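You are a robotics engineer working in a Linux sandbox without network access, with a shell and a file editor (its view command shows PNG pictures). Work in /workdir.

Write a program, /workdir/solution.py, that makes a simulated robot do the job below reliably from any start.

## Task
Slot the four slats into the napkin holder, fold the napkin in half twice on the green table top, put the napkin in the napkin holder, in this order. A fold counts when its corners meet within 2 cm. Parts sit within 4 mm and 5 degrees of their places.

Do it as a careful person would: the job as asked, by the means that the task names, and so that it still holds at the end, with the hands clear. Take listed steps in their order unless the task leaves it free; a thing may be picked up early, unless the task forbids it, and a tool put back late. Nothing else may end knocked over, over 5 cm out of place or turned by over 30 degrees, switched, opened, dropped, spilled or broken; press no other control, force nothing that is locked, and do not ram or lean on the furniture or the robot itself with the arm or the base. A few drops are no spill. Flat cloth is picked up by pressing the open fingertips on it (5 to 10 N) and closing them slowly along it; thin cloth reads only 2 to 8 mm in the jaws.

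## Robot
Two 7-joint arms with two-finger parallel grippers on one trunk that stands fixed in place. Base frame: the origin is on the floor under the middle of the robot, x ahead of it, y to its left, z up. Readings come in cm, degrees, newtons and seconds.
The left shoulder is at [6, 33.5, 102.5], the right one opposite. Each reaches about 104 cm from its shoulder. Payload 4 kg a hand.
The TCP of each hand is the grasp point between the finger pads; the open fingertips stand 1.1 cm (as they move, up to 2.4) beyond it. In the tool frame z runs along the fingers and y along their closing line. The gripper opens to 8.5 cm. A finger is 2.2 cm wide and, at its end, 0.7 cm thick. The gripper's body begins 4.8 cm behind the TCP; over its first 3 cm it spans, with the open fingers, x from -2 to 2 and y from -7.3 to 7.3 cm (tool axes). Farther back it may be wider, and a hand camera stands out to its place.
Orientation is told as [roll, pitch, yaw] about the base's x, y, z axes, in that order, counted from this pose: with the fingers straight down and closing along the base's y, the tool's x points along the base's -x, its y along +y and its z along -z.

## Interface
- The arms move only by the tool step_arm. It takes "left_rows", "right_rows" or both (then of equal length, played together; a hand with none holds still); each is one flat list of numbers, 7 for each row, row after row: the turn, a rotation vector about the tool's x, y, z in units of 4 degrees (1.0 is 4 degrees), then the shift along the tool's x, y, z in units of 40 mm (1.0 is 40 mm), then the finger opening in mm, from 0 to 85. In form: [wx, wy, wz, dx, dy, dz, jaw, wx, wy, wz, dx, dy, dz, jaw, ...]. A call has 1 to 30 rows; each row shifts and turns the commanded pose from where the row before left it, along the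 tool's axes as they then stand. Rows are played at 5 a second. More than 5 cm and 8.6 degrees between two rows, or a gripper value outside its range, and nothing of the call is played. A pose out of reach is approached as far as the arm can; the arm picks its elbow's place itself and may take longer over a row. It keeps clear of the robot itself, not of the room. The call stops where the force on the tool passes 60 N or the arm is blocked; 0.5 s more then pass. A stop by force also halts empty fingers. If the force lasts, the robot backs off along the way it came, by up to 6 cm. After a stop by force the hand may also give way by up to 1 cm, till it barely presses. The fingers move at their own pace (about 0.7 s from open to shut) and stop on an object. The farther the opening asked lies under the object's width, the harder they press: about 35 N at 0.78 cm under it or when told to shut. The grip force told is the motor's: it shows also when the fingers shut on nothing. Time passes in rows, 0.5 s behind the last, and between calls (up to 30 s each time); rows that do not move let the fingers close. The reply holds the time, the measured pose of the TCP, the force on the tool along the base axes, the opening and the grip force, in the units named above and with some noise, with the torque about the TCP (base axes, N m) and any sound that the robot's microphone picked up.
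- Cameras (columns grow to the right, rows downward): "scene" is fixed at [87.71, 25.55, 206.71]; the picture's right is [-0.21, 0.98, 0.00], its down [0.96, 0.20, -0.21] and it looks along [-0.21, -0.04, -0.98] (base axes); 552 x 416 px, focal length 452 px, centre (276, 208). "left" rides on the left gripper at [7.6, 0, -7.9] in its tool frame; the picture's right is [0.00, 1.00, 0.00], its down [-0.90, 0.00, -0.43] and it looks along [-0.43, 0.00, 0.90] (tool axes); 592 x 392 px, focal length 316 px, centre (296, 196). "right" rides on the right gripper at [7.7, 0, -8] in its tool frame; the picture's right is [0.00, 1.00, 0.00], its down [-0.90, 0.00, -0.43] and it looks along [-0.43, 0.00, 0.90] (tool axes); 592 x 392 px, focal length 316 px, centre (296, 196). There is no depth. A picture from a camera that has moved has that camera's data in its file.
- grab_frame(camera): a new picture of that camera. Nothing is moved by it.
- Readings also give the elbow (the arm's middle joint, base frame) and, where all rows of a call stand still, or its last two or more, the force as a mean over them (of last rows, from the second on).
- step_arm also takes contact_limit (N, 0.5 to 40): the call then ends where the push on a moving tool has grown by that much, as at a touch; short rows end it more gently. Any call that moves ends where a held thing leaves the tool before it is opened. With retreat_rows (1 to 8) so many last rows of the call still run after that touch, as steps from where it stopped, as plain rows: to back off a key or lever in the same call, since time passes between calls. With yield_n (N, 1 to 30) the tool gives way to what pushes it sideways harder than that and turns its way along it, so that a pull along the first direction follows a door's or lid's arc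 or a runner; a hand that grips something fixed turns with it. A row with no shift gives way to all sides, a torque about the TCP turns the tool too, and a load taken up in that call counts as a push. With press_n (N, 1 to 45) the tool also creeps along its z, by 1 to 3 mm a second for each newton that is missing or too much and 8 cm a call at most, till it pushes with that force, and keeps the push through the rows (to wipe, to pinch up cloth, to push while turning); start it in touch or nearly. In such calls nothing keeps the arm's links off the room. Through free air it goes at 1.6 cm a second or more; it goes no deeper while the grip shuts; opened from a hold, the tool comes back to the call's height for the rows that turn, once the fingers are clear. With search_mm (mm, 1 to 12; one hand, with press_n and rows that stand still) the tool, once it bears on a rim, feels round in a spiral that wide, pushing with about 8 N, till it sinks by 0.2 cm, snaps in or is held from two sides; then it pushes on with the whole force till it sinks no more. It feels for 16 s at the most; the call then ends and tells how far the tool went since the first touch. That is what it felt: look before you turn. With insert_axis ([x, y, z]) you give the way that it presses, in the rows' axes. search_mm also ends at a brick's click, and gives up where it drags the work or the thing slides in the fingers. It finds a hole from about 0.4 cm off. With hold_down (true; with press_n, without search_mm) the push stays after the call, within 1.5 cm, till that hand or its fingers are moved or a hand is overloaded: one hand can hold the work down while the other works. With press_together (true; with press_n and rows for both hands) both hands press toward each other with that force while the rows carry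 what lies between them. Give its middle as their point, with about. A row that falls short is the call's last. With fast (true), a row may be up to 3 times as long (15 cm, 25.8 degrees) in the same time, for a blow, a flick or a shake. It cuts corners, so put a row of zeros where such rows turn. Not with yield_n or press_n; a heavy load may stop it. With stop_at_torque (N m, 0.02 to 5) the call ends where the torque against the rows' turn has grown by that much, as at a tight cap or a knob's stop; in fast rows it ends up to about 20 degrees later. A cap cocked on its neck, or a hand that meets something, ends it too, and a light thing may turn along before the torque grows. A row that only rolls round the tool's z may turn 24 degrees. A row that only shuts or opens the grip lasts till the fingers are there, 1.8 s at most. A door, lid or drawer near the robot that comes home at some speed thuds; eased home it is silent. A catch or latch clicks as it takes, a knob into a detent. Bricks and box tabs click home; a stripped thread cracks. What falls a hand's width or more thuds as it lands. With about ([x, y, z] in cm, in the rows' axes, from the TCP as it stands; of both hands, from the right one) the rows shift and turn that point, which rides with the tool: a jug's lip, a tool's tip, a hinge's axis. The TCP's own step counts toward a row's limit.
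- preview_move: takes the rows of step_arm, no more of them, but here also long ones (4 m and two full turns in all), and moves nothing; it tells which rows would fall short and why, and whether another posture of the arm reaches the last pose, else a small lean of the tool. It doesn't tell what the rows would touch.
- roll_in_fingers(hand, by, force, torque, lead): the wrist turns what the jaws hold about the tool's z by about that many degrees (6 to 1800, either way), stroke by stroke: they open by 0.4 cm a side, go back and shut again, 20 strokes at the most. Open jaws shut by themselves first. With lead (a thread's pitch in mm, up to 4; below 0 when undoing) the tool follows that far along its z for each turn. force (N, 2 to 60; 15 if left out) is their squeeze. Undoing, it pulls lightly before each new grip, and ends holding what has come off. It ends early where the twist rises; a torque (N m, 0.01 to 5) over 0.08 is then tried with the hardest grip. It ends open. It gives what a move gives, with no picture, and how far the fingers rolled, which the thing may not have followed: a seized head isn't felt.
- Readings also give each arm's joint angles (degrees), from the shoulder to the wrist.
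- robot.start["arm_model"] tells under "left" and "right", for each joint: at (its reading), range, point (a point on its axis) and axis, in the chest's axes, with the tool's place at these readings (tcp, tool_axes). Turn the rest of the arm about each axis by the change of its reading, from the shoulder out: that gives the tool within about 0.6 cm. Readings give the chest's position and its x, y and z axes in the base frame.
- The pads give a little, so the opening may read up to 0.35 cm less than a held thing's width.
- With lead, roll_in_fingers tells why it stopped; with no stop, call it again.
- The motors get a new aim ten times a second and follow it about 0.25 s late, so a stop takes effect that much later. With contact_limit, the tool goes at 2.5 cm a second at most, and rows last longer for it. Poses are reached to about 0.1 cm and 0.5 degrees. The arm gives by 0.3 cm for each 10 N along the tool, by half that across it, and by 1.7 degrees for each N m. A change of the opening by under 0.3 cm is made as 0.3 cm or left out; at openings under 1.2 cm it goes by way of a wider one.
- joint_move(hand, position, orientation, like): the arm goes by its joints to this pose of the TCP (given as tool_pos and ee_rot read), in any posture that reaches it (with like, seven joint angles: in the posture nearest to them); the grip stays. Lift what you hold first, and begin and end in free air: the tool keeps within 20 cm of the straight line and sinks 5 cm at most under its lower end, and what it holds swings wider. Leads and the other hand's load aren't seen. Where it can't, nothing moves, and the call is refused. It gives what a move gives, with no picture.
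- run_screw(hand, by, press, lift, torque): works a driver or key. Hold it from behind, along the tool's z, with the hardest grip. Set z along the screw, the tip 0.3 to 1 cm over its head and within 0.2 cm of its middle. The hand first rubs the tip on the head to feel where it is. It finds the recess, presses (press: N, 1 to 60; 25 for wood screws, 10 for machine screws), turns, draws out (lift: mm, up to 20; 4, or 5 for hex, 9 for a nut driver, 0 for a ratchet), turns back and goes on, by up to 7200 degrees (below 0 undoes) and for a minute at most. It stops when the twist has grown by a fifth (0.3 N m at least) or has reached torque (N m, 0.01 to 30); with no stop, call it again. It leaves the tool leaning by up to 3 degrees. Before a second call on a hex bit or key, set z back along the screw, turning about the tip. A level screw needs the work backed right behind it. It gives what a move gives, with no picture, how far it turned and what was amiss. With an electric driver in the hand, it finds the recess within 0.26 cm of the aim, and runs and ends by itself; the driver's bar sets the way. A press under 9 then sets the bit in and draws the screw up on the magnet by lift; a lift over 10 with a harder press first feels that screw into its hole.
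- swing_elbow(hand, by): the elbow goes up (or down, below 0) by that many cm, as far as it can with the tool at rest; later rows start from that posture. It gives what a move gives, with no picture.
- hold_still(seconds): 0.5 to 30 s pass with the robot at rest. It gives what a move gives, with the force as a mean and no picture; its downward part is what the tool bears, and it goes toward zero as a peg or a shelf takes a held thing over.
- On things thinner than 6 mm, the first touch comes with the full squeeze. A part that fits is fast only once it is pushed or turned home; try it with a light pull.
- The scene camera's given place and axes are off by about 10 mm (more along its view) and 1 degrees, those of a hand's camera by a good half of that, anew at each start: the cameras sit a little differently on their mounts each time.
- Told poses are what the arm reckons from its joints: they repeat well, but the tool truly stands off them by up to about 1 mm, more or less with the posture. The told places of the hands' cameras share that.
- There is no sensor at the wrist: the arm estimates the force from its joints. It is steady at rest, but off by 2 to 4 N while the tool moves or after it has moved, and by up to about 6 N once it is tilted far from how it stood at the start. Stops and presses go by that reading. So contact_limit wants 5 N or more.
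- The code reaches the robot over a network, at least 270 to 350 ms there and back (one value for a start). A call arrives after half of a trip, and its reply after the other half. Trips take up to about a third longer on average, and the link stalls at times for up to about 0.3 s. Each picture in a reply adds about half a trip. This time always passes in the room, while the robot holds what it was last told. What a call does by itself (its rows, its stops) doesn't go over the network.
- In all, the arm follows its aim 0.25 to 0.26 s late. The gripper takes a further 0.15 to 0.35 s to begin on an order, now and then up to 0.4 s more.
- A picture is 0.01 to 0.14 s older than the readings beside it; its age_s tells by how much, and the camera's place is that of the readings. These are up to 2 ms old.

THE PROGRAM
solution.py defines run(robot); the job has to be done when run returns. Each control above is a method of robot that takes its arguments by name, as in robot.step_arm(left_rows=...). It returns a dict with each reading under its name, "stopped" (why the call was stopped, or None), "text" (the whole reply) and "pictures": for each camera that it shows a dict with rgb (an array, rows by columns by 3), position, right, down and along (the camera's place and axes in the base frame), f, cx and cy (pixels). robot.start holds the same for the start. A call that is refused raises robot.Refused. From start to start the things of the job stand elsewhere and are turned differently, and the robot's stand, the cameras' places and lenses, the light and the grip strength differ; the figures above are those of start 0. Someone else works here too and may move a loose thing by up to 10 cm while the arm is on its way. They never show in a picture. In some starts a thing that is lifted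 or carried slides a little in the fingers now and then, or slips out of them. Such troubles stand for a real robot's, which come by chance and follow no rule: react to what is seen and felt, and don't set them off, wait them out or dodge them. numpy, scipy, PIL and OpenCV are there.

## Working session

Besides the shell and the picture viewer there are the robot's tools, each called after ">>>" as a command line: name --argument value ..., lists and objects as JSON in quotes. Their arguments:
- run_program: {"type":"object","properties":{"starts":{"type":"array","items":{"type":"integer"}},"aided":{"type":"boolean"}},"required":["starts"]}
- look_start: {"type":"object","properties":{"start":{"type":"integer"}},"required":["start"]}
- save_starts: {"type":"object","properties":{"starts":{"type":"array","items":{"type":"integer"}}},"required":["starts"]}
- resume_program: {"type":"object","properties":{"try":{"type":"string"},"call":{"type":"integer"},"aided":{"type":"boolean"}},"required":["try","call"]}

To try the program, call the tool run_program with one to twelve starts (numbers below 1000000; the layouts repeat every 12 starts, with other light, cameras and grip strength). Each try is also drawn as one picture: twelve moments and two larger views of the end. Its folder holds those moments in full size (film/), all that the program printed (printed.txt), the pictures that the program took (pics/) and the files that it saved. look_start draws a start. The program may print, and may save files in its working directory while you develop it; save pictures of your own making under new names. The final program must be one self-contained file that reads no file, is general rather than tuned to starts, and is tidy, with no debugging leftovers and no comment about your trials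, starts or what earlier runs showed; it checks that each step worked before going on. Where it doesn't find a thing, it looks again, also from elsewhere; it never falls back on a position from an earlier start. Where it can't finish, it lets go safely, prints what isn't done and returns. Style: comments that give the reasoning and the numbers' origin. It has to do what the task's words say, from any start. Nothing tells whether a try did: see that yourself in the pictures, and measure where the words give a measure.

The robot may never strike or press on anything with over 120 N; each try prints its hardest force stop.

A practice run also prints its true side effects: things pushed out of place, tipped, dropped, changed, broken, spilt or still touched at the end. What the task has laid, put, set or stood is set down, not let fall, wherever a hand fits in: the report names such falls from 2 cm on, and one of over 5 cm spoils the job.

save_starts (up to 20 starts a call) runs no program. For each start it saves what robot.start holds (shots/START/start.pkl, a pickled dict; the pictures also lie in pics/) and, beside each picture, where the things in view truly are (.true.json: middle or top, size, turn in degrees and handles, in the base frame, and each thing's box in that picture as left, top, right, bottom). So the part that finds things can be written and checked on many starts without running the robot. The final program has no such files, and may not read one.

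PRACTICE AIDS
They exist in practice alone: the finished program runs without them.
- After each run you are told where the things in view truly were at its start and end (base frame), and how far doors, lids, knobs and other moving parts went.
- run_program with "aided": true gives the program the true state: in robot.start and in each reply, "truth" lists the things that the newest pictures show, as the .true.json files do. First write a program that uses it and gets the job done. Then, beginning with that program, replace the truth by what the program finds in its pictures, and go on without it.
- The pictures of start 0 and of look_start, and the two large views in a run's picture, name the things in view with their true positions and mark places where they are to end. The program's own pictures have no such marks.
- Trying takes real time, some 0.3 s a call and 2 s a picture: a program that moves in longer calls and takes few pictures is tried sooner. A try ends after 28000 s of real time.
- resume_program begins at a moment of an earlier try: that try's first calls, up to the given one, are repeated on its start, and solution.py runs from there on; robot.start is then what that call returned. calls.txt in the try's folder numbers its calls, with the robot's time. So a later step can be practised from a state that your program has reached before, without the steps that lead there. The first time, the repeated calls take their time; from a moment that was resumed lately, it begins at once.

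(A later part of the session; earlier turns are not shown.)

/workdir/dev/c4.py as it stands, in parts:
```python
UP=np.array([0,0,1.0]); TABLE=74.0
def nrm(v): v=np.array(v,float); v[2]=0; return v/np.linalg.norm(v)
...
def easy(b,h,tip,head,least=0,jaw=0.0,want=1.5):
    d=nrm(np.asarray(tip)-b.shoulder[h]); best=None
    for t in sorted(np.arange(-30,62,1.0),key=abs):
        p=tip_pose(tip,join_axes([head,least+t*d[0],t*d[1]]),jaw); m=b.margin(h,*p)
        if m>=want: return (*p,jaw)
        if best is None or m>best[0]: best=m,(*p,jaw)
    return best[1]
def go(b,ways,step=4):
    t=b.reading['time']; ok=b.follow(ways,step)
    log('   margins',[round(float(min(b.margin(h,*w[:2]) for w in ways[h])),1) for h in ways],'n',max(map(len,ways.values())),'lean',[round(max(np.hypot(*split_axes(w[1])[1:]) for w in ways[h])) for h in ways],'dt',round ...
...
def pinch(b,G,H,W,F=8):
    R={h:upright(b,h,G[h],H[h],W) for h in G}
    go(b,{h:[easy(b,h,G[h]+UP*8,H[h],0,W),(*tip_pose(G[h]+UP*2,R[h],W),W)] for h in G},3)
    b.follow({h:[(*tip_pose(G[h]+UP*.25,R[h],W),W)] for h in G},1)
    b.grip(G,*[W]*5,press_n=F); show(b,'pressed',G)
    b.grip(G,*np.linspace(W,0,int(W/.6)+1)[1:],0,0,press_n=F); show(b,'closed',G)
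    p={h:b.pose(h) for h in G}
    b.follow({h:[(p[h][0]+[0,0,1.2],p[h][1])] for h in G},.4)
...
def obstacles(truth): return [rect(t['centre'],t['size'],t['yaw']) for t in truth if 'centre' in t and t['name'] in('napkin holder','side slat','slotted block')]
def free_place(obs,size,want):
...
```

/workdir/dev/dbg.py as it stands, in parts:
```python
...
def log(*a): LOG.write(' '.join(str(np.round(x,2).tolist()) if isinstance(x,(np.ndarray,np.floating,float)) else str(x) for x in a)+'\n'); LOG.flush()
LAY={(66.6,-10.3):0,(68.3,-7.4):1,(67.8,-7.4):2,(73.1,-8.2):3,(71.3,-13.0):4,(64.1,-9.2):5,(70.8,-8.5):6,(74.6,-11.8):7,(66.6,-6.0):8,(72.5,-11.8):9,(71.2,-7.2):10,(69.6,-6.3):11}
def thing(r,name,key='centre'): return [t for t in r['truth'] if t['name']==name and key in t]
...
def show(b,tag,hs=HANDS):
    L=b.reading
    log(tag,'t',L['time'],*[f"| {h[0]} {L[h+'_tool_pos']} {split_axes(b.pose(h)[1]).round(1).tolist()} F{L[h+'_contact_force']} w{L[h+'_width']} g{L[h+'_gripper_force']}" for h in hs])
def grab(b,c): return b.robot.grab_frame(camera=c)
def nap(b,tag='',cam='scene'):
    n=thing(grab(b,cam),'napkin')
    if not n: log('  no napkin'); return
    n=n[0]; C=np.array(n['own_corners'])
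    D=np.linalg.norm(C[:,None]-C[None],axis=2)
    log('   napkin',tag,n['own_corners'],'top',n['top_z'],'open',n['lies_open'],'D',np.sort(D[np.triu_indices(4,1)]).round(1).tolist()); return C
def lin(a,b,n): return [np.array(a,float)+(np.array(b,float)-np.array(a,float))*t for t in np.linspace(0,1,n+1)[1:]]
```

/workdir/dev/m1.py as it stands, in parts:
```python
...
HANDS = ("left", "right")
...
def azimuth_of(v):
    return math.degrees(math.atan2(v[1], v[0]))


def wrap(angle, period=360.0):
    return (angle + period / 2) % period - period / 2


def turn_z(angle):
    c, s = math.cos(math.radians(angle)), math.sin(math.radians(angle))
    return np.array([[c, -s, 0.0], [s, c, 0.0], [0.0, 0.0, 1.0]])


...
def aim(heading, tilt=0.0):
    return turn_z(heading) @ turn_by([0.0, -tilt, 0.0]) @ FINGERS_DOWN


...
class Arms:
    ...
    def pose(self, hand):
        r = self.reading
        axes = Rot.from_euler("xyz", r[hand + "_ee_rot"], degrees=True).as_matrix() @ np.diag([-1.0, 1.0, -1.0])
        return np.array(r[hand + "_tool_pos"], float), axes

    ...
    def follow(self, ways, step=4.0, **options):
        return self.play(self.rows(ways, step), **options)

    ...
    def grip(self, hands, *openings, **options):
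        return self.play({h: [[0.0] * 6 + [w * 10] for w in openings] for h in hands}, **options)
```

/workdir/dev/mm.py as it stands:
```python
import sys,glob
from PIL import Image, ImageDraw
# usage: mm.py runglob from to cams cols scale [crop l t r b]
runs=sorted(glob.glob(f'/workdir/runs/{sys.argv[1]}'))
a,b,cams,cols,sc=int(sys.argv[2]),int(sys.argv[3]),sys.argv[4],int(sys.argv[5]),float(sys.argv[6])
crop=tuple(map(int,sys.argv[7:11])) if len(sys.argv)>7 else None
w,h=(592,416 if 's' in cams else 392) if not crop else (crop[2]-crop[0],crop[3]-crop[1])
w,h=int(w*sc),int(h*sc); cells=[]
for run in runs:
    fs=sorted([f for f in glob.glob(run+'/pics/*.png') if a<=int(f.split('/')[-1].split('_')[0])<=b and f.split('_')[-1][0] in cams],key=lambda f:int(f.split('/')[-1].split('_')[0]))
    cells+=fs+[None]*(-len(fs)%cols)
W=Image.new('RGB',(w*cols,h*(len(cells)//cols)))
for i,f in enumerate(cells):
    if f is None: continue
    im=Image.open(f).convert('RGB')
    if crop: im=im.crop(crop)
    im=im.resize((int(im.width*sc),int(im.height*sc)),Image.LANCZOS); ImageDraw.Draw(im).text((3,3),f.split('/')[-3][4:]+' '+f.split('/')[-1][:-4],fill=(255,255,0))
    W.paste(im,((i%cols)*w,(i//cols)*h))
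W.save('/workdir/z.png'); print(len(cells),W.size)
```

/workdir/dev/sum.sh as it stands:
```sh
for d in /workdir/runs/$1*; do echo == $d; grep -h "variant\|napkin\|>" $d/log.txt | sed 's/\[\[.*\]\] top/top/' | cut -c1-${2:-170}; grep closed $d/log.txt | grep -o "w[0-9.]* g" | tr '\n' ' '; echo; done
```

```bash
cd /workdir; sh dev/sum.sh 010 130 | grep -v "hang"
```

```text
== /workdir/runs/010_start0
variant 0 4.5 1.0 up 2 1.5
   napkin f1half top 84.7 open 0.76 D [23.2, 23.6, 31.8, 32.3, 38.7, 40.6]
   napkin f1down top 76.1 open 0.49 D [3.3, 4.1, 32.2, 32.2, 32.4, 32.5]
   napkin f1 top 75.8 open 0.49 D [3.1, 4.1, 32.2, 32.3, 32.3, 32.6]
     > 80.5 stopped in row 6 (left hand): the held thing left the tool; the commanded pose is now the measured one
   napkin f2half top 84.7 open 0.25 D [4.0, 7.3, 15.5, 15.9, 22.1, 22.1]
   napkin f2down top 81.1 open 0.15 D [2.2, 3.8, 4.1, 4.8, 5.8, 7.8]
   napkin f2 top 5.8 open 0.29 D [6.2, 17.0, 18.7, 18.7, 20.5, 24.5]
w0.2 g w0.2 g w0.64 g w0.53 g 
== /workdir/runs/010_start1
variant 1 4.5 1.0 sweep 2 1.5
   napkin f1half top 84.7 open 0.76 D [23.3, 23.5, 31.6, 32.4, 38.7, 40.6]
   napkin f1down top 76.2 open 0.53 D [5.7, 7.1, 31.7, 32.4, 32.6, 32.8]
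   napkin f1 top 75.9 open 0.5 D [5.0, 5.6, 31.5, 31.9, 32.1, 32.1]
   napkin f2half top 85.0 open 0.24 D [9.0, 20.7, 23.4, 23.6, 27.4, 32.1]
   napkin f2down top 77.1 open 0.16 D [10.8, 16.8, 17.9, 21.3, 26.9, 31.0]
   napkin f2 top 5.4 open 0.36 D [6.1, 9.7, 13.1, 18.4, 22.1, 26.5]
w0.2 g w0.24 g w0.27 g w0.0 g 
== /workdir/runs/010_start2
variant 2 4.5 1.0 slide 2 1.5
   napkin f1half top 84.2 open 0.79 D [23.5, 23.9, 30.5, 32.4, 38.1, 40.6]
   napkin f1down top 76.1 open 0.53 D [5.5, 6.1, 30.0, 30.8, 32.3, 32.5]
   napkin f1 top 75.9 open 0.44 D [0.9, 3.3, 29.8, 29.9, 32.1, 32.2]
   napkin f2half top 85.4 open 0.17 D [8.2, 16.3, 20.2, 23.5, 27.4, 29.7]
   napkin f2down top 77.7 open 0.15 D [12.0, 16.2, 18.9, 21.4, 28.6, 30.2]
   napkin f2 top 5.2 open 0.38 D [7.4, 11.4, 14.9, 19.7, 23.2, 25.0]
w0.2 g w0.27 g w0.74 g w0.0 g 
== /workdir/runs/010_start3
variant 3 4.2 1.0 up 1 0
   napkin f1half top 86.2 open 0.72 D [22.3, 23.0, 31.7, 32.3, 38.5, 39.9]
   napkin f1down top 76.0 open 0.48 D [2.8, 4.4, 31.8, 32.1, 32.1, 32.2]
   napkin f1 top 75.7 open 0.48 D [2.9, 4.3, 31.8, 32.1, 32.1, 32.2]
   napkin f2half top 86.6 open 0.25 D [5.7, 9.1, 20.8, 22.7, 23.1, 23.2]
   napkin f2down top 79.2 open 0.2 D [5.4, 5.5, 7.7, 9.3, 9.5, 9.8]
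   napkin f2 top 79.0 open 0.2 D [5.3, 5.8, 7.9, 9.4, 9.6, 9.9]
w0.2 g w0.2 g w0.72 g w0.0 g 
== /workdir/runs/010_start4
variant 4 4.2 1.0 sweep 1 0
   napkin f1half top 86.0 open 0.74 D [22.4, 22.9, 31.6, 32.4, 38.2, 40.1]
   napkin f1down top 76.0 open 0.54 D [6.6, 7.1, 32.0, 32.2, 32.7, 33.0]
   napkin f1 top 75.7 open 0.54 D [6.5, 6.9, 31.8, 32.2, 32.4, 33.0]
     > 76.4 stopped in row 4 (left hand): the held thing left the tool; the commanded pose is now the measured one
   napkin f2half top 86.9 open 0.32 D [4.4, 4.5, 7.2, 16.8, 18.5, 19.9]
   napkin f2down top 79.4 open 0.28 D [4.0, 4.5, 5.8, 6.4, 7.6, 9.9]
   napkin f2 top 80.0 open 0.27 D [3.5, 3.8, 4.6, 5.3, 8.2, 8.4]
w0.2 g w0.2 g w0.68 g w1.8 g 
== /workdir/runs/010_start5
variant 5 4.2 1.0 slide 1 0
   napkin f1half top 86.1 open 0.73 D [22.5, 22.9, 31.6, 32.4, 38.3, 40.2]
   napkin f1down top 75.9 open 0.52 D [4.8, 6.9, 31.1, 31.7, 32.1, 32.5]
   napkin f1 top 75.9 open 0.52 D [5.3, 6.8, 31.7, 32.1, 32.5, 32.5]
   napkin f2half top 86.7 open 0.27 D [5.4, 5.6, 10.6, 14.6, 16.1, 16.8]
   napkin f2down top 79.0 open 0.27 D [5.4, 5.8, 8.5, 8.7, 8.9, 10.6]
   napkin f2 top 78.8 open 0.25 D [5.4, 6.0, 6.7, 7.2, 7.3, 11.1]
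w0.2 g w0.2 g w0.15 g w0.0 g 
== /workdir/runs/010_start7
variant 7 4.5 1.0 sweep 3 2.5
   napkin f1half top 83.8 open 0.78 D [23.2, 23.6, 31.6, 32.3, 38.8, 40.5]
   napkin f1down top 76.1 open 0.51 D [4.1, 6.2, 31.1, 31.4, 32.0, 32.5]
   napkin f1 top 76.0 open 0.51 D [4.6, 6.4, 31.6, 32.2, 32.3, 32.4]
   napkin f2half top 84.4 open 0.33 D [3.9, 5.7, 8.4, 18.0, 20.2, 20.4]
   napkin f2down top 79.1 open 0.28 D [4.1, 4.4, 5.6, 8.5, 8.9, 10.5]
   napkin f2 top 78.8 open 0.28 D [3.7, 4.4, 6.0, 8.7, 9.1, 10.5]
w0.19 g w0.19 g w0.24 g w0.0 g 
== /workdir/runs/010_start8
variant 8 4.5 1.0 slide 3 2.5
   napkin f1half top 83.8 open 0.79 D [23.3, 23.4, 31.4, 32.3, 38.6, 40.4]
   napkin f1down top 76.0 open 0.53 D [3.4, 4.5, 31.8, 32.1, 32.4, 32.5]
   napkin f1 top 76.1 open 0.51 D [0.9, 1.4, 31.4, 31.5, 32.0, 32.1]
   napkin f2half top 84.4 open 0.38 D [13.6, 13.6, 14.1, 14.4, 19.9, 27.0]
   napkin f2down top 78.4 open 0.28 D [6.6, 8.2, 9.3, 10.9, 14.3, 14.5]
   napkin f2 top 78.2 open 0.29 D [7.1, 8.0, 8.7, 11.3, 14.4, 14.6]
w0.2 g w0.2 g w0.2 g w0.16 g 
== /workdir/runs/010_start9
variant 9 4 1.2 up 2 0
   napkin f1half top 84.9 open 0.76 D [22.9, 22.9, 31.9, 32.4, 38.8, 40.2]
   napkin f1down top 76.2 open 0.5 D [3.4, 5.3, 31.9, 32.2, 32.2, 32.5]
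   napkin f1 top 75.8 open 0.5 D [3.4, 5.1, 31.9, 32.2, 32.3, 32.4]
   napkin f2half top 85.4 open 0.25 D [6.0, 7.6, 16.0, 18.6, 21.4, 22.4]
   napkin f2down top 78.4 open 0.21 D [2.0, 6.8, 7.3, 7.8, 8.8, 9.2]
   napkin f2 top 78.7 open 0.21 D [1.5, 7.5, 8.0, 8.2, 8.4, 8.5]
w0.2 g w0.2 g w0.2 g w0.0 g 
```

```bash
cd /workdir && for s in 0 3 1 8 2; do echo == $s; grep "f1\|^down" runs/010_start$s/log.txt | head -5| cut -c1-175 | sed 's/ top.*//'; done; ls runs/010_start0/pics | grep png | tr '\n' ' '; sed -i 's/^from PIL/from PIL/' dev/mm.py; python3 dev/mm.py '010_start[0138]' 14 31 lr 7 0.46
```

```text
== 0
   napkin f1hang [[48.6, 40.1, 101.3], [48.8, 8.1, 101.2], [48.7, 7.4, 75.3], [49.8, 39.7, 75.7]]
   napkin f1half [[71.7, 40.0, 81.1], [72.4, 8.2, 81.2], [50.4, 6.1, 74.1], [49.2, 38.4, 74.1]]
down t 42.0 | l [51.39, 36.98, 76.98] [-89.9, 0.0, -0.3] F[-0.2, -1.7, 0.7] w0.2 g33.2 | r [52.59, 7.49, 77.02] [90.0, -0.2, 0.3] F[0.7, -0.4, 1.5] w0.2 g28.5
   napkin f1down [[52.6, 38.4, 74.1], [54.2, 6.2, 74.2], [50.1, 6.0, 74.1], [49.3, 38.2, 74.1]]
   napkin f1 [[52.4, 38.4, 74.1], [54.2, 6.3, 74.2], [50.1, 5.9, 74.1], [49.3, 38.2, 74.1]]
== 3
   napkin f1hang [[48.0, 42.6, 102.0], [48.5, 10.5, 101.6], [48.9, 9.8, 75.7], [50.3, 42.0, 76.0]]
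   napkin f1half [[70.5, 42.6, 82.7], [71.4, 10.9, 82.6], [50.1, 9.4, 74.1], [49.9, 41.7, 74.1]]
down t 41.6 | l [52.1, 40.31, 76.95] [-89.9, 0.0, -0.1] F[0.9, -1.6, 1.0] w0.2 g37.0 | r [52.2, 10.82, 76.92] [89.8, 0.0, 0.1] F[1.3, 0.1, 0.4] w0.2 g36.9
   napkin f1down [[53.1, 41.3, 74.1], [53.8, 9.5, 74.2], [49.4, 9.4, 74.1], [50.3, 41.5, 74.1]]
   napkin f1 [[53.1, 41.4, 74.1], [53.7, 9.6, 74.2], [49.4, 9.4, 74.1], [50.2, 41.5, 74.1]]
== 1
   napkin f1hang [[48.6, 40.8, 101.3], [48.5, 8.9, 101.3], [48.1, 7.7, 75.9], [49.4, 39.9, 75.6]]
   napkin f1half [[71.8, 40.7, 81.2], [72.2, 9.1, 81.4], [50.2, 7.1, 74.1], [49.4, 39.5, 74.1]]
down t 36.6 | l [54.57, 38.13, 77.14] [-90.3, -0.3, -0.1] F[0.9, -1.7, 0.5] w0.2 g45.0 | r [55.48, 8.57, 77.12] [89.9, 0.2, 0.1] F[1.9, 1.5, 1.1] w0.2 g45.1
   napkin f1down [[55.6, 39.0, 74.0], [56.6, 7.3, 74.1], [49.5, 6.8, 74.1], [49.9, 39.2, 74.1]]
   napkin f1 [[56.4, 38.3, 74.2], [49.7, 7.5, 74.3], [47.5, 7.8, 69.8], [50.9, 39.4, 74.1]]
== 8
   napkin f1hang [[48.0, 40.4, 101.7], [48.5, 8.5, 101.3], [51.7, 7.8, 75.5], [51.2, 40.0, 75.8]]
   napkin f1half [[72.3, 40.4, 80.7], [73.1, 9.0, 80.3], [50.7, 6.9, 74.1], [49.9, 39.2, 74.1]]
down t 38.1 | l [54.98, 37.73, 76.88] [-89.8, -0.2, -0.2] F[-0.6, 0.2, 0.1] w0.2 g34.0 | r [55.84, 8.4, 76.94] [89.8, 0.1, -0.2] F[-0.5, 0.5, -0.1] w0.2 g33.0
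   napkin f1down [[53.6, 39.1, 74.1], [54.2, 7.3, 74.2], [49.7, 6.8, 74.1], [50.2, 39.2, 74.1]]
   napkin f1 [[52.0, 39.1, 74.2], [47.4, 8.1, 72.0], [47.9, 7.5, 71.5], [50.6, 39.4, 74.1]]
== 2
   napkin f1hang [[48.9, 39.9, 101.8], [48.6, 8.9, 101.2], [49.7, 7.6, 75.3], [50.3, 39.8, 75.8]]
   napkin f1half [[72.1, 40.0, 81.7], [72.1, 9.5, 81.3], [49.9, 6.9, 74.1], [49.4, 39.3, 74.1]]
down t 43.5 | l [54.56, 37.81, 77.18] [-89.8, -0.1, -0.0] F[0.4, -0.4, 2.8] w0.2 g38.2 | r [55.01, 8.33, 76.95] [89.8, 0.3, -0.0] F[-2.3, -1.1, -0.4] w0.2 g16.2
   napkin f1down [[55.2, 38.9, 74.0], [55.2, 8.9, 74.1], [49.4, 6.9, 74.1], [49.7, 39.2, 74.1]]
   napkin f1 [[48.5, 39.1, 72.1], [50.0, 9.4, 74.2], [48.1, 7.0, 72.9], [48.7, 39.1, 71.2]]
000_left.png 000_right.png 000_scene.png 011_left.png 012_right.png 015_left.png 018_left.png 019_right.png 022_left.png 023_right.png 027_left.png 028_right.png 037_right.png 046_left.png 049_left.png 052_left.png 053_right.png 056_left.png 057_right.png 061_left.png 062_right.png 28 (1904, 720)
```

View /workdir/z.png

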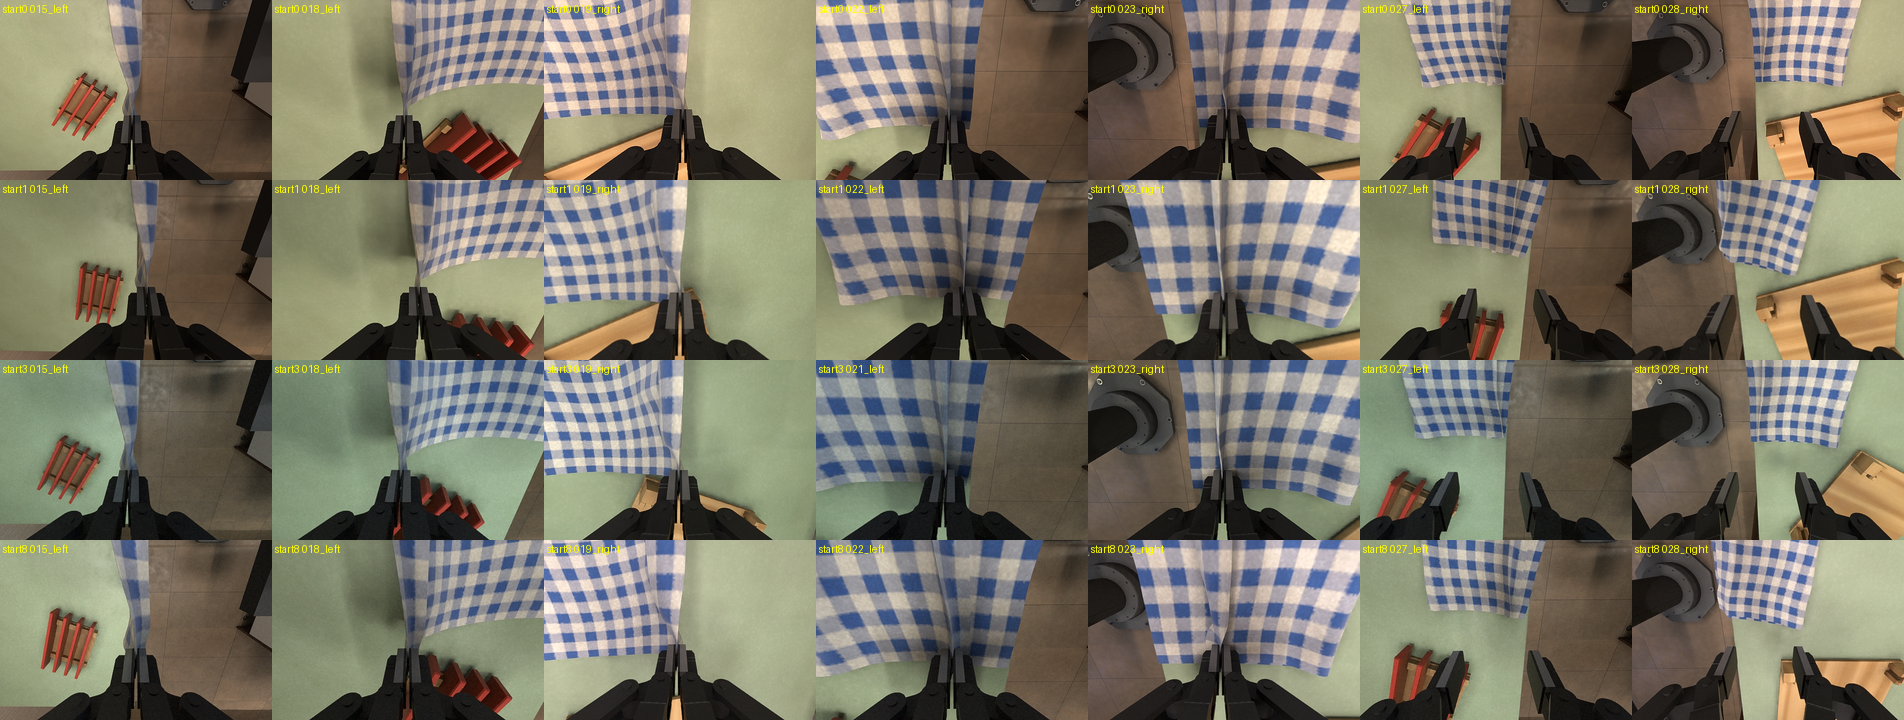

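```bash
cd /workdir && for s in 0 3 9 7 5; do echo == $s; grep "^pressed\|^closed" runs/010_start$s/log.txt | tail -4| cut -c1-175; done; python3 dev/mm.py '010_start[0379]' 32 53 lr 5 0.6
```

```text
== 0
pressed t 58.2 | r [53.67, 9.43, 76.36] [-177.4, -0.2, -0.1] F[-0.9, -1.9, 8.4] w4.51 g0.7
closed t 67.1 | r [53.73, 9.57, 76.69] [-177.4, 0.1, 0.3] F[0.1, 0.3, 7.3] w0.64 g4.2
pressed t 77.0 | l [65.98, 9.93, 76.15] [2.1, 0.1, 0.0] F[-5.6, -0.2, 9.5] w4.55 g1.8
closed t 80.5 | l [66.18, 9.98, 76.41] [2.2, 0.2, 0.0] F[-3.9, -2.1, -0.8] w0.53 g0.1
== 3
pressed t 56.9 | r [53.18, 12.62, 76.46] [179.9, 0.1, -0.0] F[-1.3, -2.1, 8.2] w4.24 g1.3
closed t 66.3 | r [53.24, 12.69, 76.7] [180.0, 0.1, 0.0] F[0.3, -0.5, 8.1] w0.72 g4.3
pressed t 76.2 | l [65.6, 12.56, 76.23] [-0.3, 0.1, 0.1] F[-1.0, -0.3, 9.2] w4.24 g1.1
closed t 80.4 | l [65.71, 12.44, 76.4] [-0.3, 0.4, -0.1] F[0.3, -0.2, 8.0] w0.0 g26.9
== 9
pressed t 53.6 | r [53.43, 9.61, 76.48] [-178.6, 0.4, -0.1] F[-0.6, 0.2, 8.2] w4.0 g1.1
closed t 57.5 | r [53.54, 9.74, 76.67] [-178.3, 0.3, 0.2] F[0.8, 1.2, 7.4] w0.2 g39.5
pressed t 66.3 | l [65.72, 9.82, 76.28] [1.7, -0.0, 0.1] F[-4.1, 2.1, 9.0] w4.03 g0.9
closed t 71.1 | l [65.92, 9.79, 76.43] [1.6, 0.3, -0.1] F[0.1, 1.8, 7.7] w0.0 g32.5
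== 7
pressed t 53.9 | r [55.86, 9.84, 76.39] [-177.9, 0.5, 0.0] F[-3.7, -1.6, 7.8] w4.56 g1.1
closed t 57.2 | r [55.97, 9.89, 76.64] [-178.0, 0.6, 0.2] F[-1.3, -1.7, 9.0] w0.24 g26.1
pressed t 66.6 | l [68.15, 10.3, 76.15] [2.7, 0.0, -0.1] F[-1.4, 0.2, 8.5] w4.56 g1.0
closed t 71.0 | l [68.22, 10.18, 76.38] [2.4, 0.2, -0.1] F[-1.0, 0.2, 7.9] w0.0 g19.7
== 5
pressed t 60.2 | r [54.99, 9.5, 76.44] [-178.2, 0.4, -0.2] F[0.8, -0.9, 7.3] w4.24 g0.7
closed t 64.5 | r [55.01, 9.61, 76.63] [-178.4, 0.3, 0.1] F[1.2, -0.4, 8.5] w0.15 g37.0
pressed t 73.6 | l [67.35, 9.83, 76.23] [1.8, 0.3, 0.1] F[-1.6, 0.6, 7.7] w4.24 g0.6
closed t 76.7 | l [67.51, 9.85, 76.42] [1.7, 0.1, -0.1] F[1.5, 0.8, 8.0] w0.0 g21.0
20 (1775, 940)
```

View /workdir/z.png

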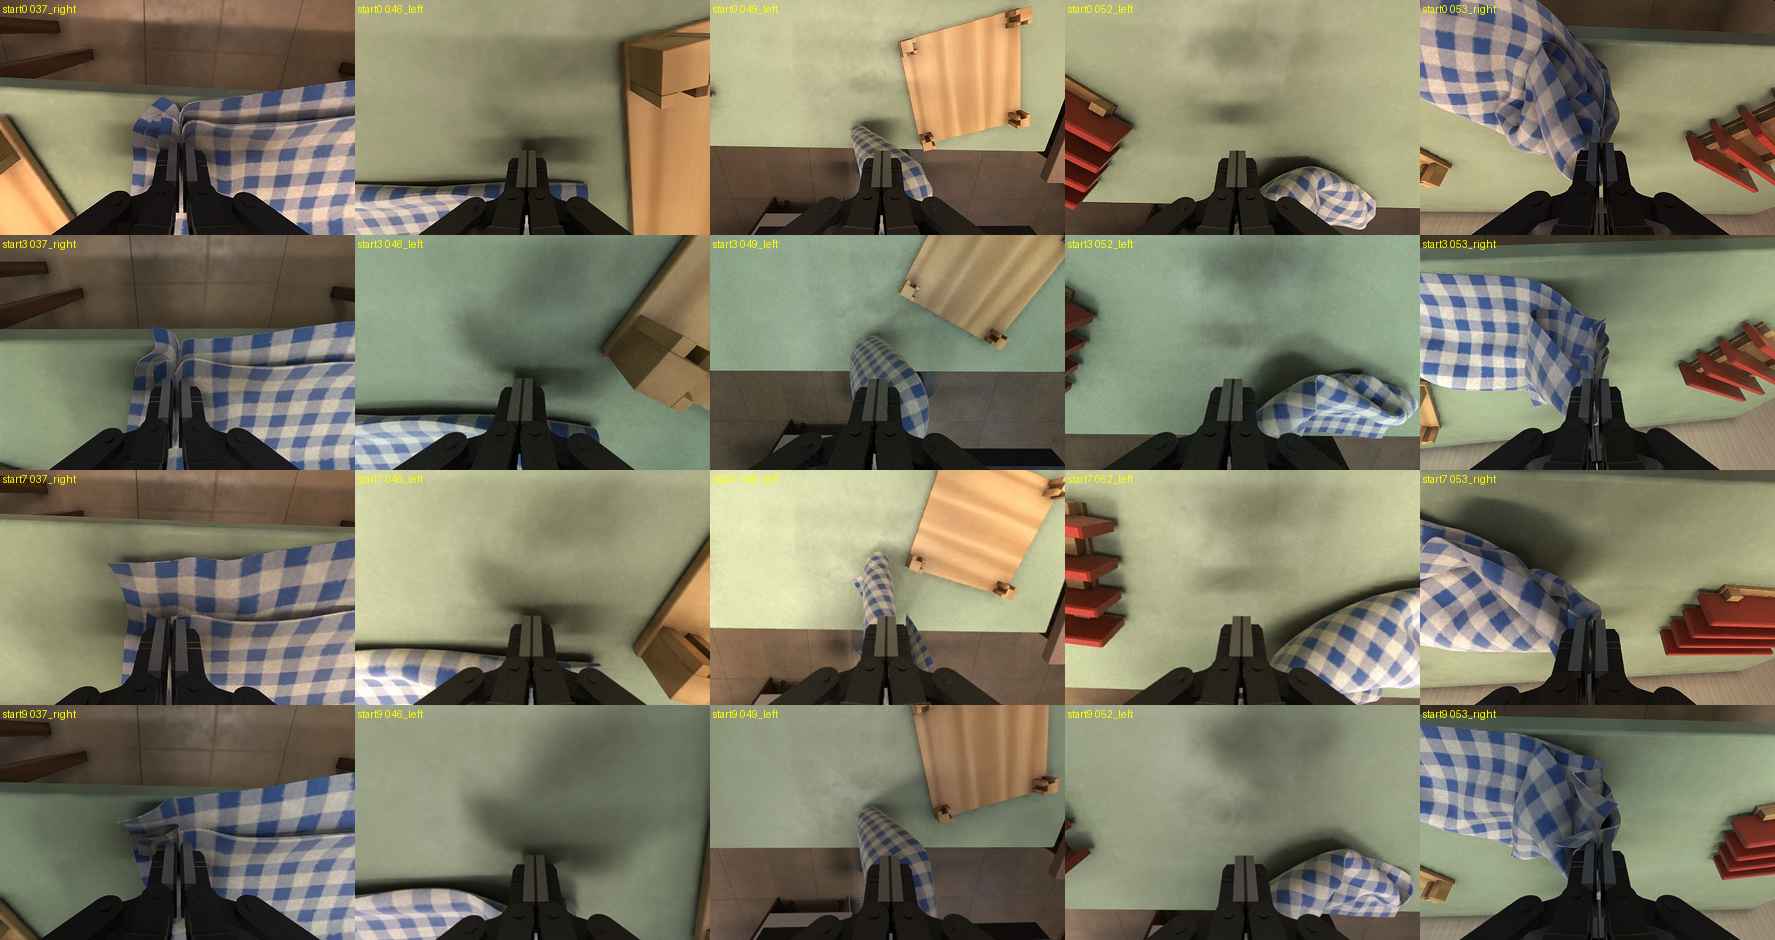

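```bash
cd /workdir && cat > dev/e11.py <<'E'
SG={'left':.5,'right':-.5}
def spread(b,u,F,W):
    b.grip(HANDS,0,0,0,0,press_n=F); show(b,'press')
    pp={h:b.pose(h) for h in HANDS}
    b.follow({h:[(pp[h][0]-u*w/2,pp[h][1],w) for w in list(np.arange(1.3,W,.55))+[W,W]] for h in HANDS},press_n=F); show(b,'spread')
    pp={h:b.pose(h) for h in HANDS}
    b.follow({h:[(pp[h][0]+UP*2,pp[h][1]),(pp[h][0]-pp[h][1][:,2]*12,pp[h][1],5)] for h in HANDS},2)
def take(b,G,H,W,least):
    if least['right']:
        pinch(b,{'right':G['right']},H,W)
        go(b,{'right':[easy(b,'right',G['right']+UP*1.2,H['right'],least['right'])]})
        pinch(b,{'left':G['left']},H,W)
    else: pinch(b,G,H,W)
    grab(b,'left');grab(b,'right')
def fold_under(b,A,B,u,H,W,e,s,par,tag,mid,u1,least,full=32.3):
    F,WO,shoot,over,bulge=par
    v=nrm(A-B); A=A.copy();B=B.copy();A[2]=B[2]=74.1
    G={'left':A+u*e-v*s[0],'right':B+u*e+v*s[1]}
    take(b,G,H,W,least)
    hem=4.85; L=full-hem; span=np.linalg.norm(G['left']-G['right'])-.2; c=(G['left']+G['right'])/2
    turn=wrap(azimuth_of(u1)-azimuth_of(u))
    def ways(keys): return {h:[easy(b,h,k[:3]+turn_z(k[3])@v*span*SG[h],H[h]+k[3],least[h]) for k in keys] for h in HANDS}
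    half=full/2; top=L-half-over
    k0=[*(c+UP*1.2),0];k1=[*(c+u*3+UP*L*.6),0];k2=[*(mid-u1*1.5+UP*(L+1.5)),turn];k3=[*(mid+u1*(half+over+1.5)+UP*top),turn]
    go(b,ways(lin(k0,k1,9)+lin(k1,k2,9))); nap(b,tag+'hang','left')
    go(b,ways(lin(k2,k3,22)))
    C=nap(b,tag+'half','left'); grab(b,'right')
    v1=turn_z(turn)@v; u=u1
    low=C[np.argsort(C@u)[:2]]; low=low[np.argsort(-(low@v1))]
    if tag=='f2':
        low=C[np.argsort(C[:,2])[:2]].mean(0); low=np.array([low+v1*np.linalg.norm(A-B),low])
    T={'left':low[0]+u*hem-v1*s[0],'right':low[1]+u*hem+v1*s[1]}
    P={}; z=74.1+(.3 if tag=='f1' else .5)
    for h in HANDS:
        p0=np.array(k3[:3])+v1*span*SG[h]; p2=T[h].copy(); p2[2]=z; p1=p2-u*shoot+UP*1.6
        P[h]=[easy(b,h,p,H[h]+turn,least[h]) for p in [p0+(p1-p0)*t+(UP-u)*.707*bulge*4*t*(1-t) for t in np.linspace(0,1,15)[1:]]+lin(p1,p2,3)]
    go(b,P); show(b,'down'); nap(b,tag+'down','left'); grab(b,'right')
    spread(b,u,F,WO)
    C=nap(b,tag,'left'); grab(b,'right'); return C
def run(robot):
    b=Arms(robot)
    Hd=thing(robot.start,'napkin holder')[0]
    L=LAY[tuple(Hd['centre'][:2])]
    W,*par={0:(4.5,4,4.5,.5,2,1.5),1:(4.5,7,4.5,.5,2,1.5),2:(4.5,2.5,4.5,.5,2,1.5),3:(4.2,4,4.0,1,2,0),4:(4.2,4,5.2,0,1,1.5),5:(4.2,7,4.0,1,1,0),
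       7:(4.5,4,5.2,1,3,1.5),9:(4.2,3,4.5,0,2,2.5)}[L]
    log('variant',L,W,par)
    C=np.array(thing(robot.start,'napkin')[0]['own_corners']); c=C.mean(0)
    def corner(sx,sy): return C[np.argmax((C-c)@[sx,sy,0])]
    A,B=corner(-1,1),corner(-1,-1); v=nrm(A-B); u=np.cross(v,UP); phi=azimuth_of(v)
    obs=obstacles(robot.start['truth']); X=np.array([1.,0,0]); Y=np.array([0,1.,0])
    p=free_place(obs,[19,32.6],[63,24])
    b.follow({'left':[([50,45,98],aim(-90,0))],'right':[([50,5,98],aim(90,10))]})
    C1=fold_under(b,A,B,u,{'left':phi-180,'right':phi},W,3.25,(1.5,1.5),par,'f1',p-X*9.5,X,{'left':0,'right':0})
    if 'mock' in robot.start: C1=np.array([p+[-9.5,16,0]]*2+[p+[-9.5,-16,0]]*2)
    near=C1[np.argsort(C1@v)]
    B2=near[:2].mean(0); far=near[2:].mean(0); u2=nrm(far-B2); v2=np.cross(u2,UP); A2=B2+v2*16; phi=azimuth_of(v2)
    H={'left':phi,'right':phi+180}; least={'left':0,'right':24}
    b.follow({'left':[(A2+[-4,20,20],aim(phi,8))],'right':[(B2+[-4,-6,16],aim(phi+180,0))]})
    C2=fold_under(b,A2,B2,u2,H,W,3.25,(2.4,1.8),par,'f2',(A2+B2)/2*[1,1,0]+u2*3+UP*74.1,u2,least)
    if 'mock' in robot.start: C2=np.array([B2+u2*3]*4)
    B3=np.median(C2,axis=0); B3[2]=74.1
    G={'left':B3+u2*3.25+v2*13.6,'right':B3+u2*3.25+v2*1.8}
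    b.follow({'left':[(G['left']+[-4,20,20],aim(phi,8))]})
    take(b,G,H,W,least)
    turn=30+(Hd['yaw']-phi-30)%90; c=(G['left']+G['right'])/2; span=11.6; u3=turn_z(turn)@u2; hc=np.array([*Hd['centre'][:2],75.1])+turn_z(turn)@v2*-.3
    def ways(keys): return {h:[easy(b,h,k[:3]+turn_z(k[3])@v2*span*SG[h],H[h]+k[3],least[h]*max(0,1-k[3]/60)) for k in keys] for h in HANDS}
    k0=[*(c+UP*1.2),0];k1=[*(c+u2*4+UP*13),0];k1b=[*(c+u2*4+UP*18),0];k2=[*(hc+u3*8.5+UP*17),turn];k3=[*(hc+u3*8.5+UP*12.5),turn];k4=[*(hc-u3*3.6+UP*2.2),turn];k5=[*(hc-u3*3.0+UP*.6),turn]
    go(b,ways(lin(k0,k1,8)+lin(k1,k1b,2))); nap(b,'f3hang','left')
    go(b,ways(lin(k1b,k2,18)+lin(k2,k3,3))); nap(b,'f3over','left')
    go(b,ways(lin(k3,k4,14)+lin(k4,k5,3))); nap(b,'f3down','left')
    spread(b,u3,par[0],par[1]); nap(b,'f3','left'); grab(b,'right')
E
cat dev/m1.py dev/dbg.py dev/c4.py dev/e11.py > solution.py; python3 dev/mock.py 0 1 2 3 4 5 7 9 | cut -c1-20;  grep "margins" /tmp/mock/log.txt | cut -c11-100 | tr '\n' ';' | tr -s ' '
```

```text
0 ok 51 calls 140 s 
1 ok 51 calls 140 s 
2 ok 51 calls 139 s 
3 ok 51 calls 138 s 
4 ok 51 calls 140 s 
5 ok 51 calls 139 s 
7 ok 51 calls 140 s 
9 ok 51 calls 140 s 
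 [8.5, 4.6] n 2 lean [0, 0] dt 2.5; [9.1, 1.6] n 18 lean [0, 3] dt 4.5; [4.6, 1.5] n 22 lean [0, 16] dt 5.3; [6.0, 1.5] n 17 lean [0, 14] dt 4.3; [5.6] n 2 lean [0] dt 2.3; [6.2] n 1 lean [24] dt 1.5; [7.1] n 2 lean [0] dt 2.7; [1.7, 6.9] n 18 lean [5, 24] dt 4.5; [1.6, 1.6] n 22 lean [3, 27] dt 5.3; [10.4, 1.5] n 17 lean [0, 27] dt 4.3; [3.6] n 2 lean [0] dt 2.5; [7.5] n 1 lean [24] dt 1.5; [8.1] n 2 lean [0] dt 2.9; [6.5, 7.2] n 10 lean [0, 24] dt 2.9; [1.5, -0.2] n 21 lean [5, 34] dt 18.7; [1.5, 1.7] n 17 lean [13, 5] dt 4.3;
```

```bash
cd /workdir && python3 - <<'E'
s=open('dev/e11.py').read()
i=s.index("    G={'left':B3+u2*3.25")
j=s.index("    k0=[*(c+UP*1.2),0];k1=[*(c+u2*4")
s=s[:i]+"""    u2,v2=v2,u2; phi=azimuth_of(v2); H={'left':phi,'right':phi-180}; least={'left':0,'right':0}
    G={'left':B3+u2*3.25+v2*13.6,'right':B3+u2*3.25+v2*1.8}
    b.follow({'left':[(G['left']+[0,12,16],aim(phi,0))],'right':[(G['right']+[-4,-12,18],aim(phi-180,0))]})
    take(b,G,H,W,least)
    turn=-55+(Hd['yaw']-phi+55)%90; c=(G['left']+G['right'])/2; span=11.6; u3=turn_z(turn)@u2; hc=np.array([*Hd['centre'][:2],75.1])+turn_z(turn)@v2*-.3
    def ways(keys): return {h:[easy(b,h,k[:3]+turn_z(k[3])@v2*span*SG[h],H[h]+k[3]) for k in keys] for h in HANDS}
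"""+s[j:]
open('dev/e11.py','w').write(s)
E
cat dev/m1.py dev/dbg.py dev/c4.py dev/e11.py > solution.py; for s in 0 1 2 3 4 5 7 9; do python3 dev/mock.py $s >/dev/null;  grep "margins" /tmp/mock/log.txt | tail -4| cut -c11-100 | tr '\n' ';' | tr -s ' '; echo; done
```

```text
 [8.5, 3.5] n 2 lean [0, 0] dt 2.3; [9.1, 1.6] n 10 lean [0, 7] dt 2.9; [1.5, 1.5] n 21 lean [14, 9] dt 5.1; [1.6, 1.6] n 17 lean [11, 5] dt 4.3;
 [8.4, 2.9] n 2 lean [0, 0] dt 2.3; [9.0, 1.5] n 10 lean [0, 8] dt 2.9; [1.5, 1.5] n 21 lean [14, 13] dt 5.1; [1.6, 1.5] n 17 lean [11, 9] dt 4.3;
 [8.5, 3.5] n 2 lean [0, 0] dt 2.3; [9.1, 1.6] n 10 lean [0, 7] dt 2.9; [1.5, 1.5] n 21 lean [19, 9] dt 5.1; [1.5, 1.6] n 17 lean [15, 5] dt 4.3;
 [8.3, 1.8] n 2 lean [0, 0] dt 2.3; [8.9, 1.5] n 10 lean [0, 9] dt 2.9; [1.6, 1.5] n 21 lean [33, 10] dt 5.1; [1.5, 1.6] n 17 lean [29, 6] dt 4.3;
 [8.5, 3.9] n 2 lean [0, 0] dt 2.3; [9.1, 1.6] n 10 lean [0, 6] dt 2.9; [1.6, 1.5] n 21 lean [18, 18] dt 5.1; [1.5, 1.6] n 17 lean [15, 14] dt 4.3;
 [8.5, 3.5] n 2 lean [0, 0] dt 2.3; [9.1, 1.5] n 10 lean [0, 7] dt 2.9; [1.6, 1.5] n 21 lean [14, 6] dt 5.1; [1.6, 2.6] n 17 lean [10, 0] dt 4.3;
 [8.5, 3.5] n 2 lean [0, 0] dt 2.3; [9.1, 1.6] n 10 lean [0, 7] dt 2.9; [1.5, 1.5] n 21 lean [35, 15] dt 5.1; [1.5, 1.5] n 17 lean [32, 11] dt 4.3;
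 [8.5, 3.5] n 2 lean [0, 0] dt 2.3; [9.1, 1.6] n 10 lean [0, 7] dt 2.9; [1.5, 1.5] n 21 lean [24, 18] dt 5.1; [1.6, 1.6] n 17 lean [20, 14] dt 4.3;
```

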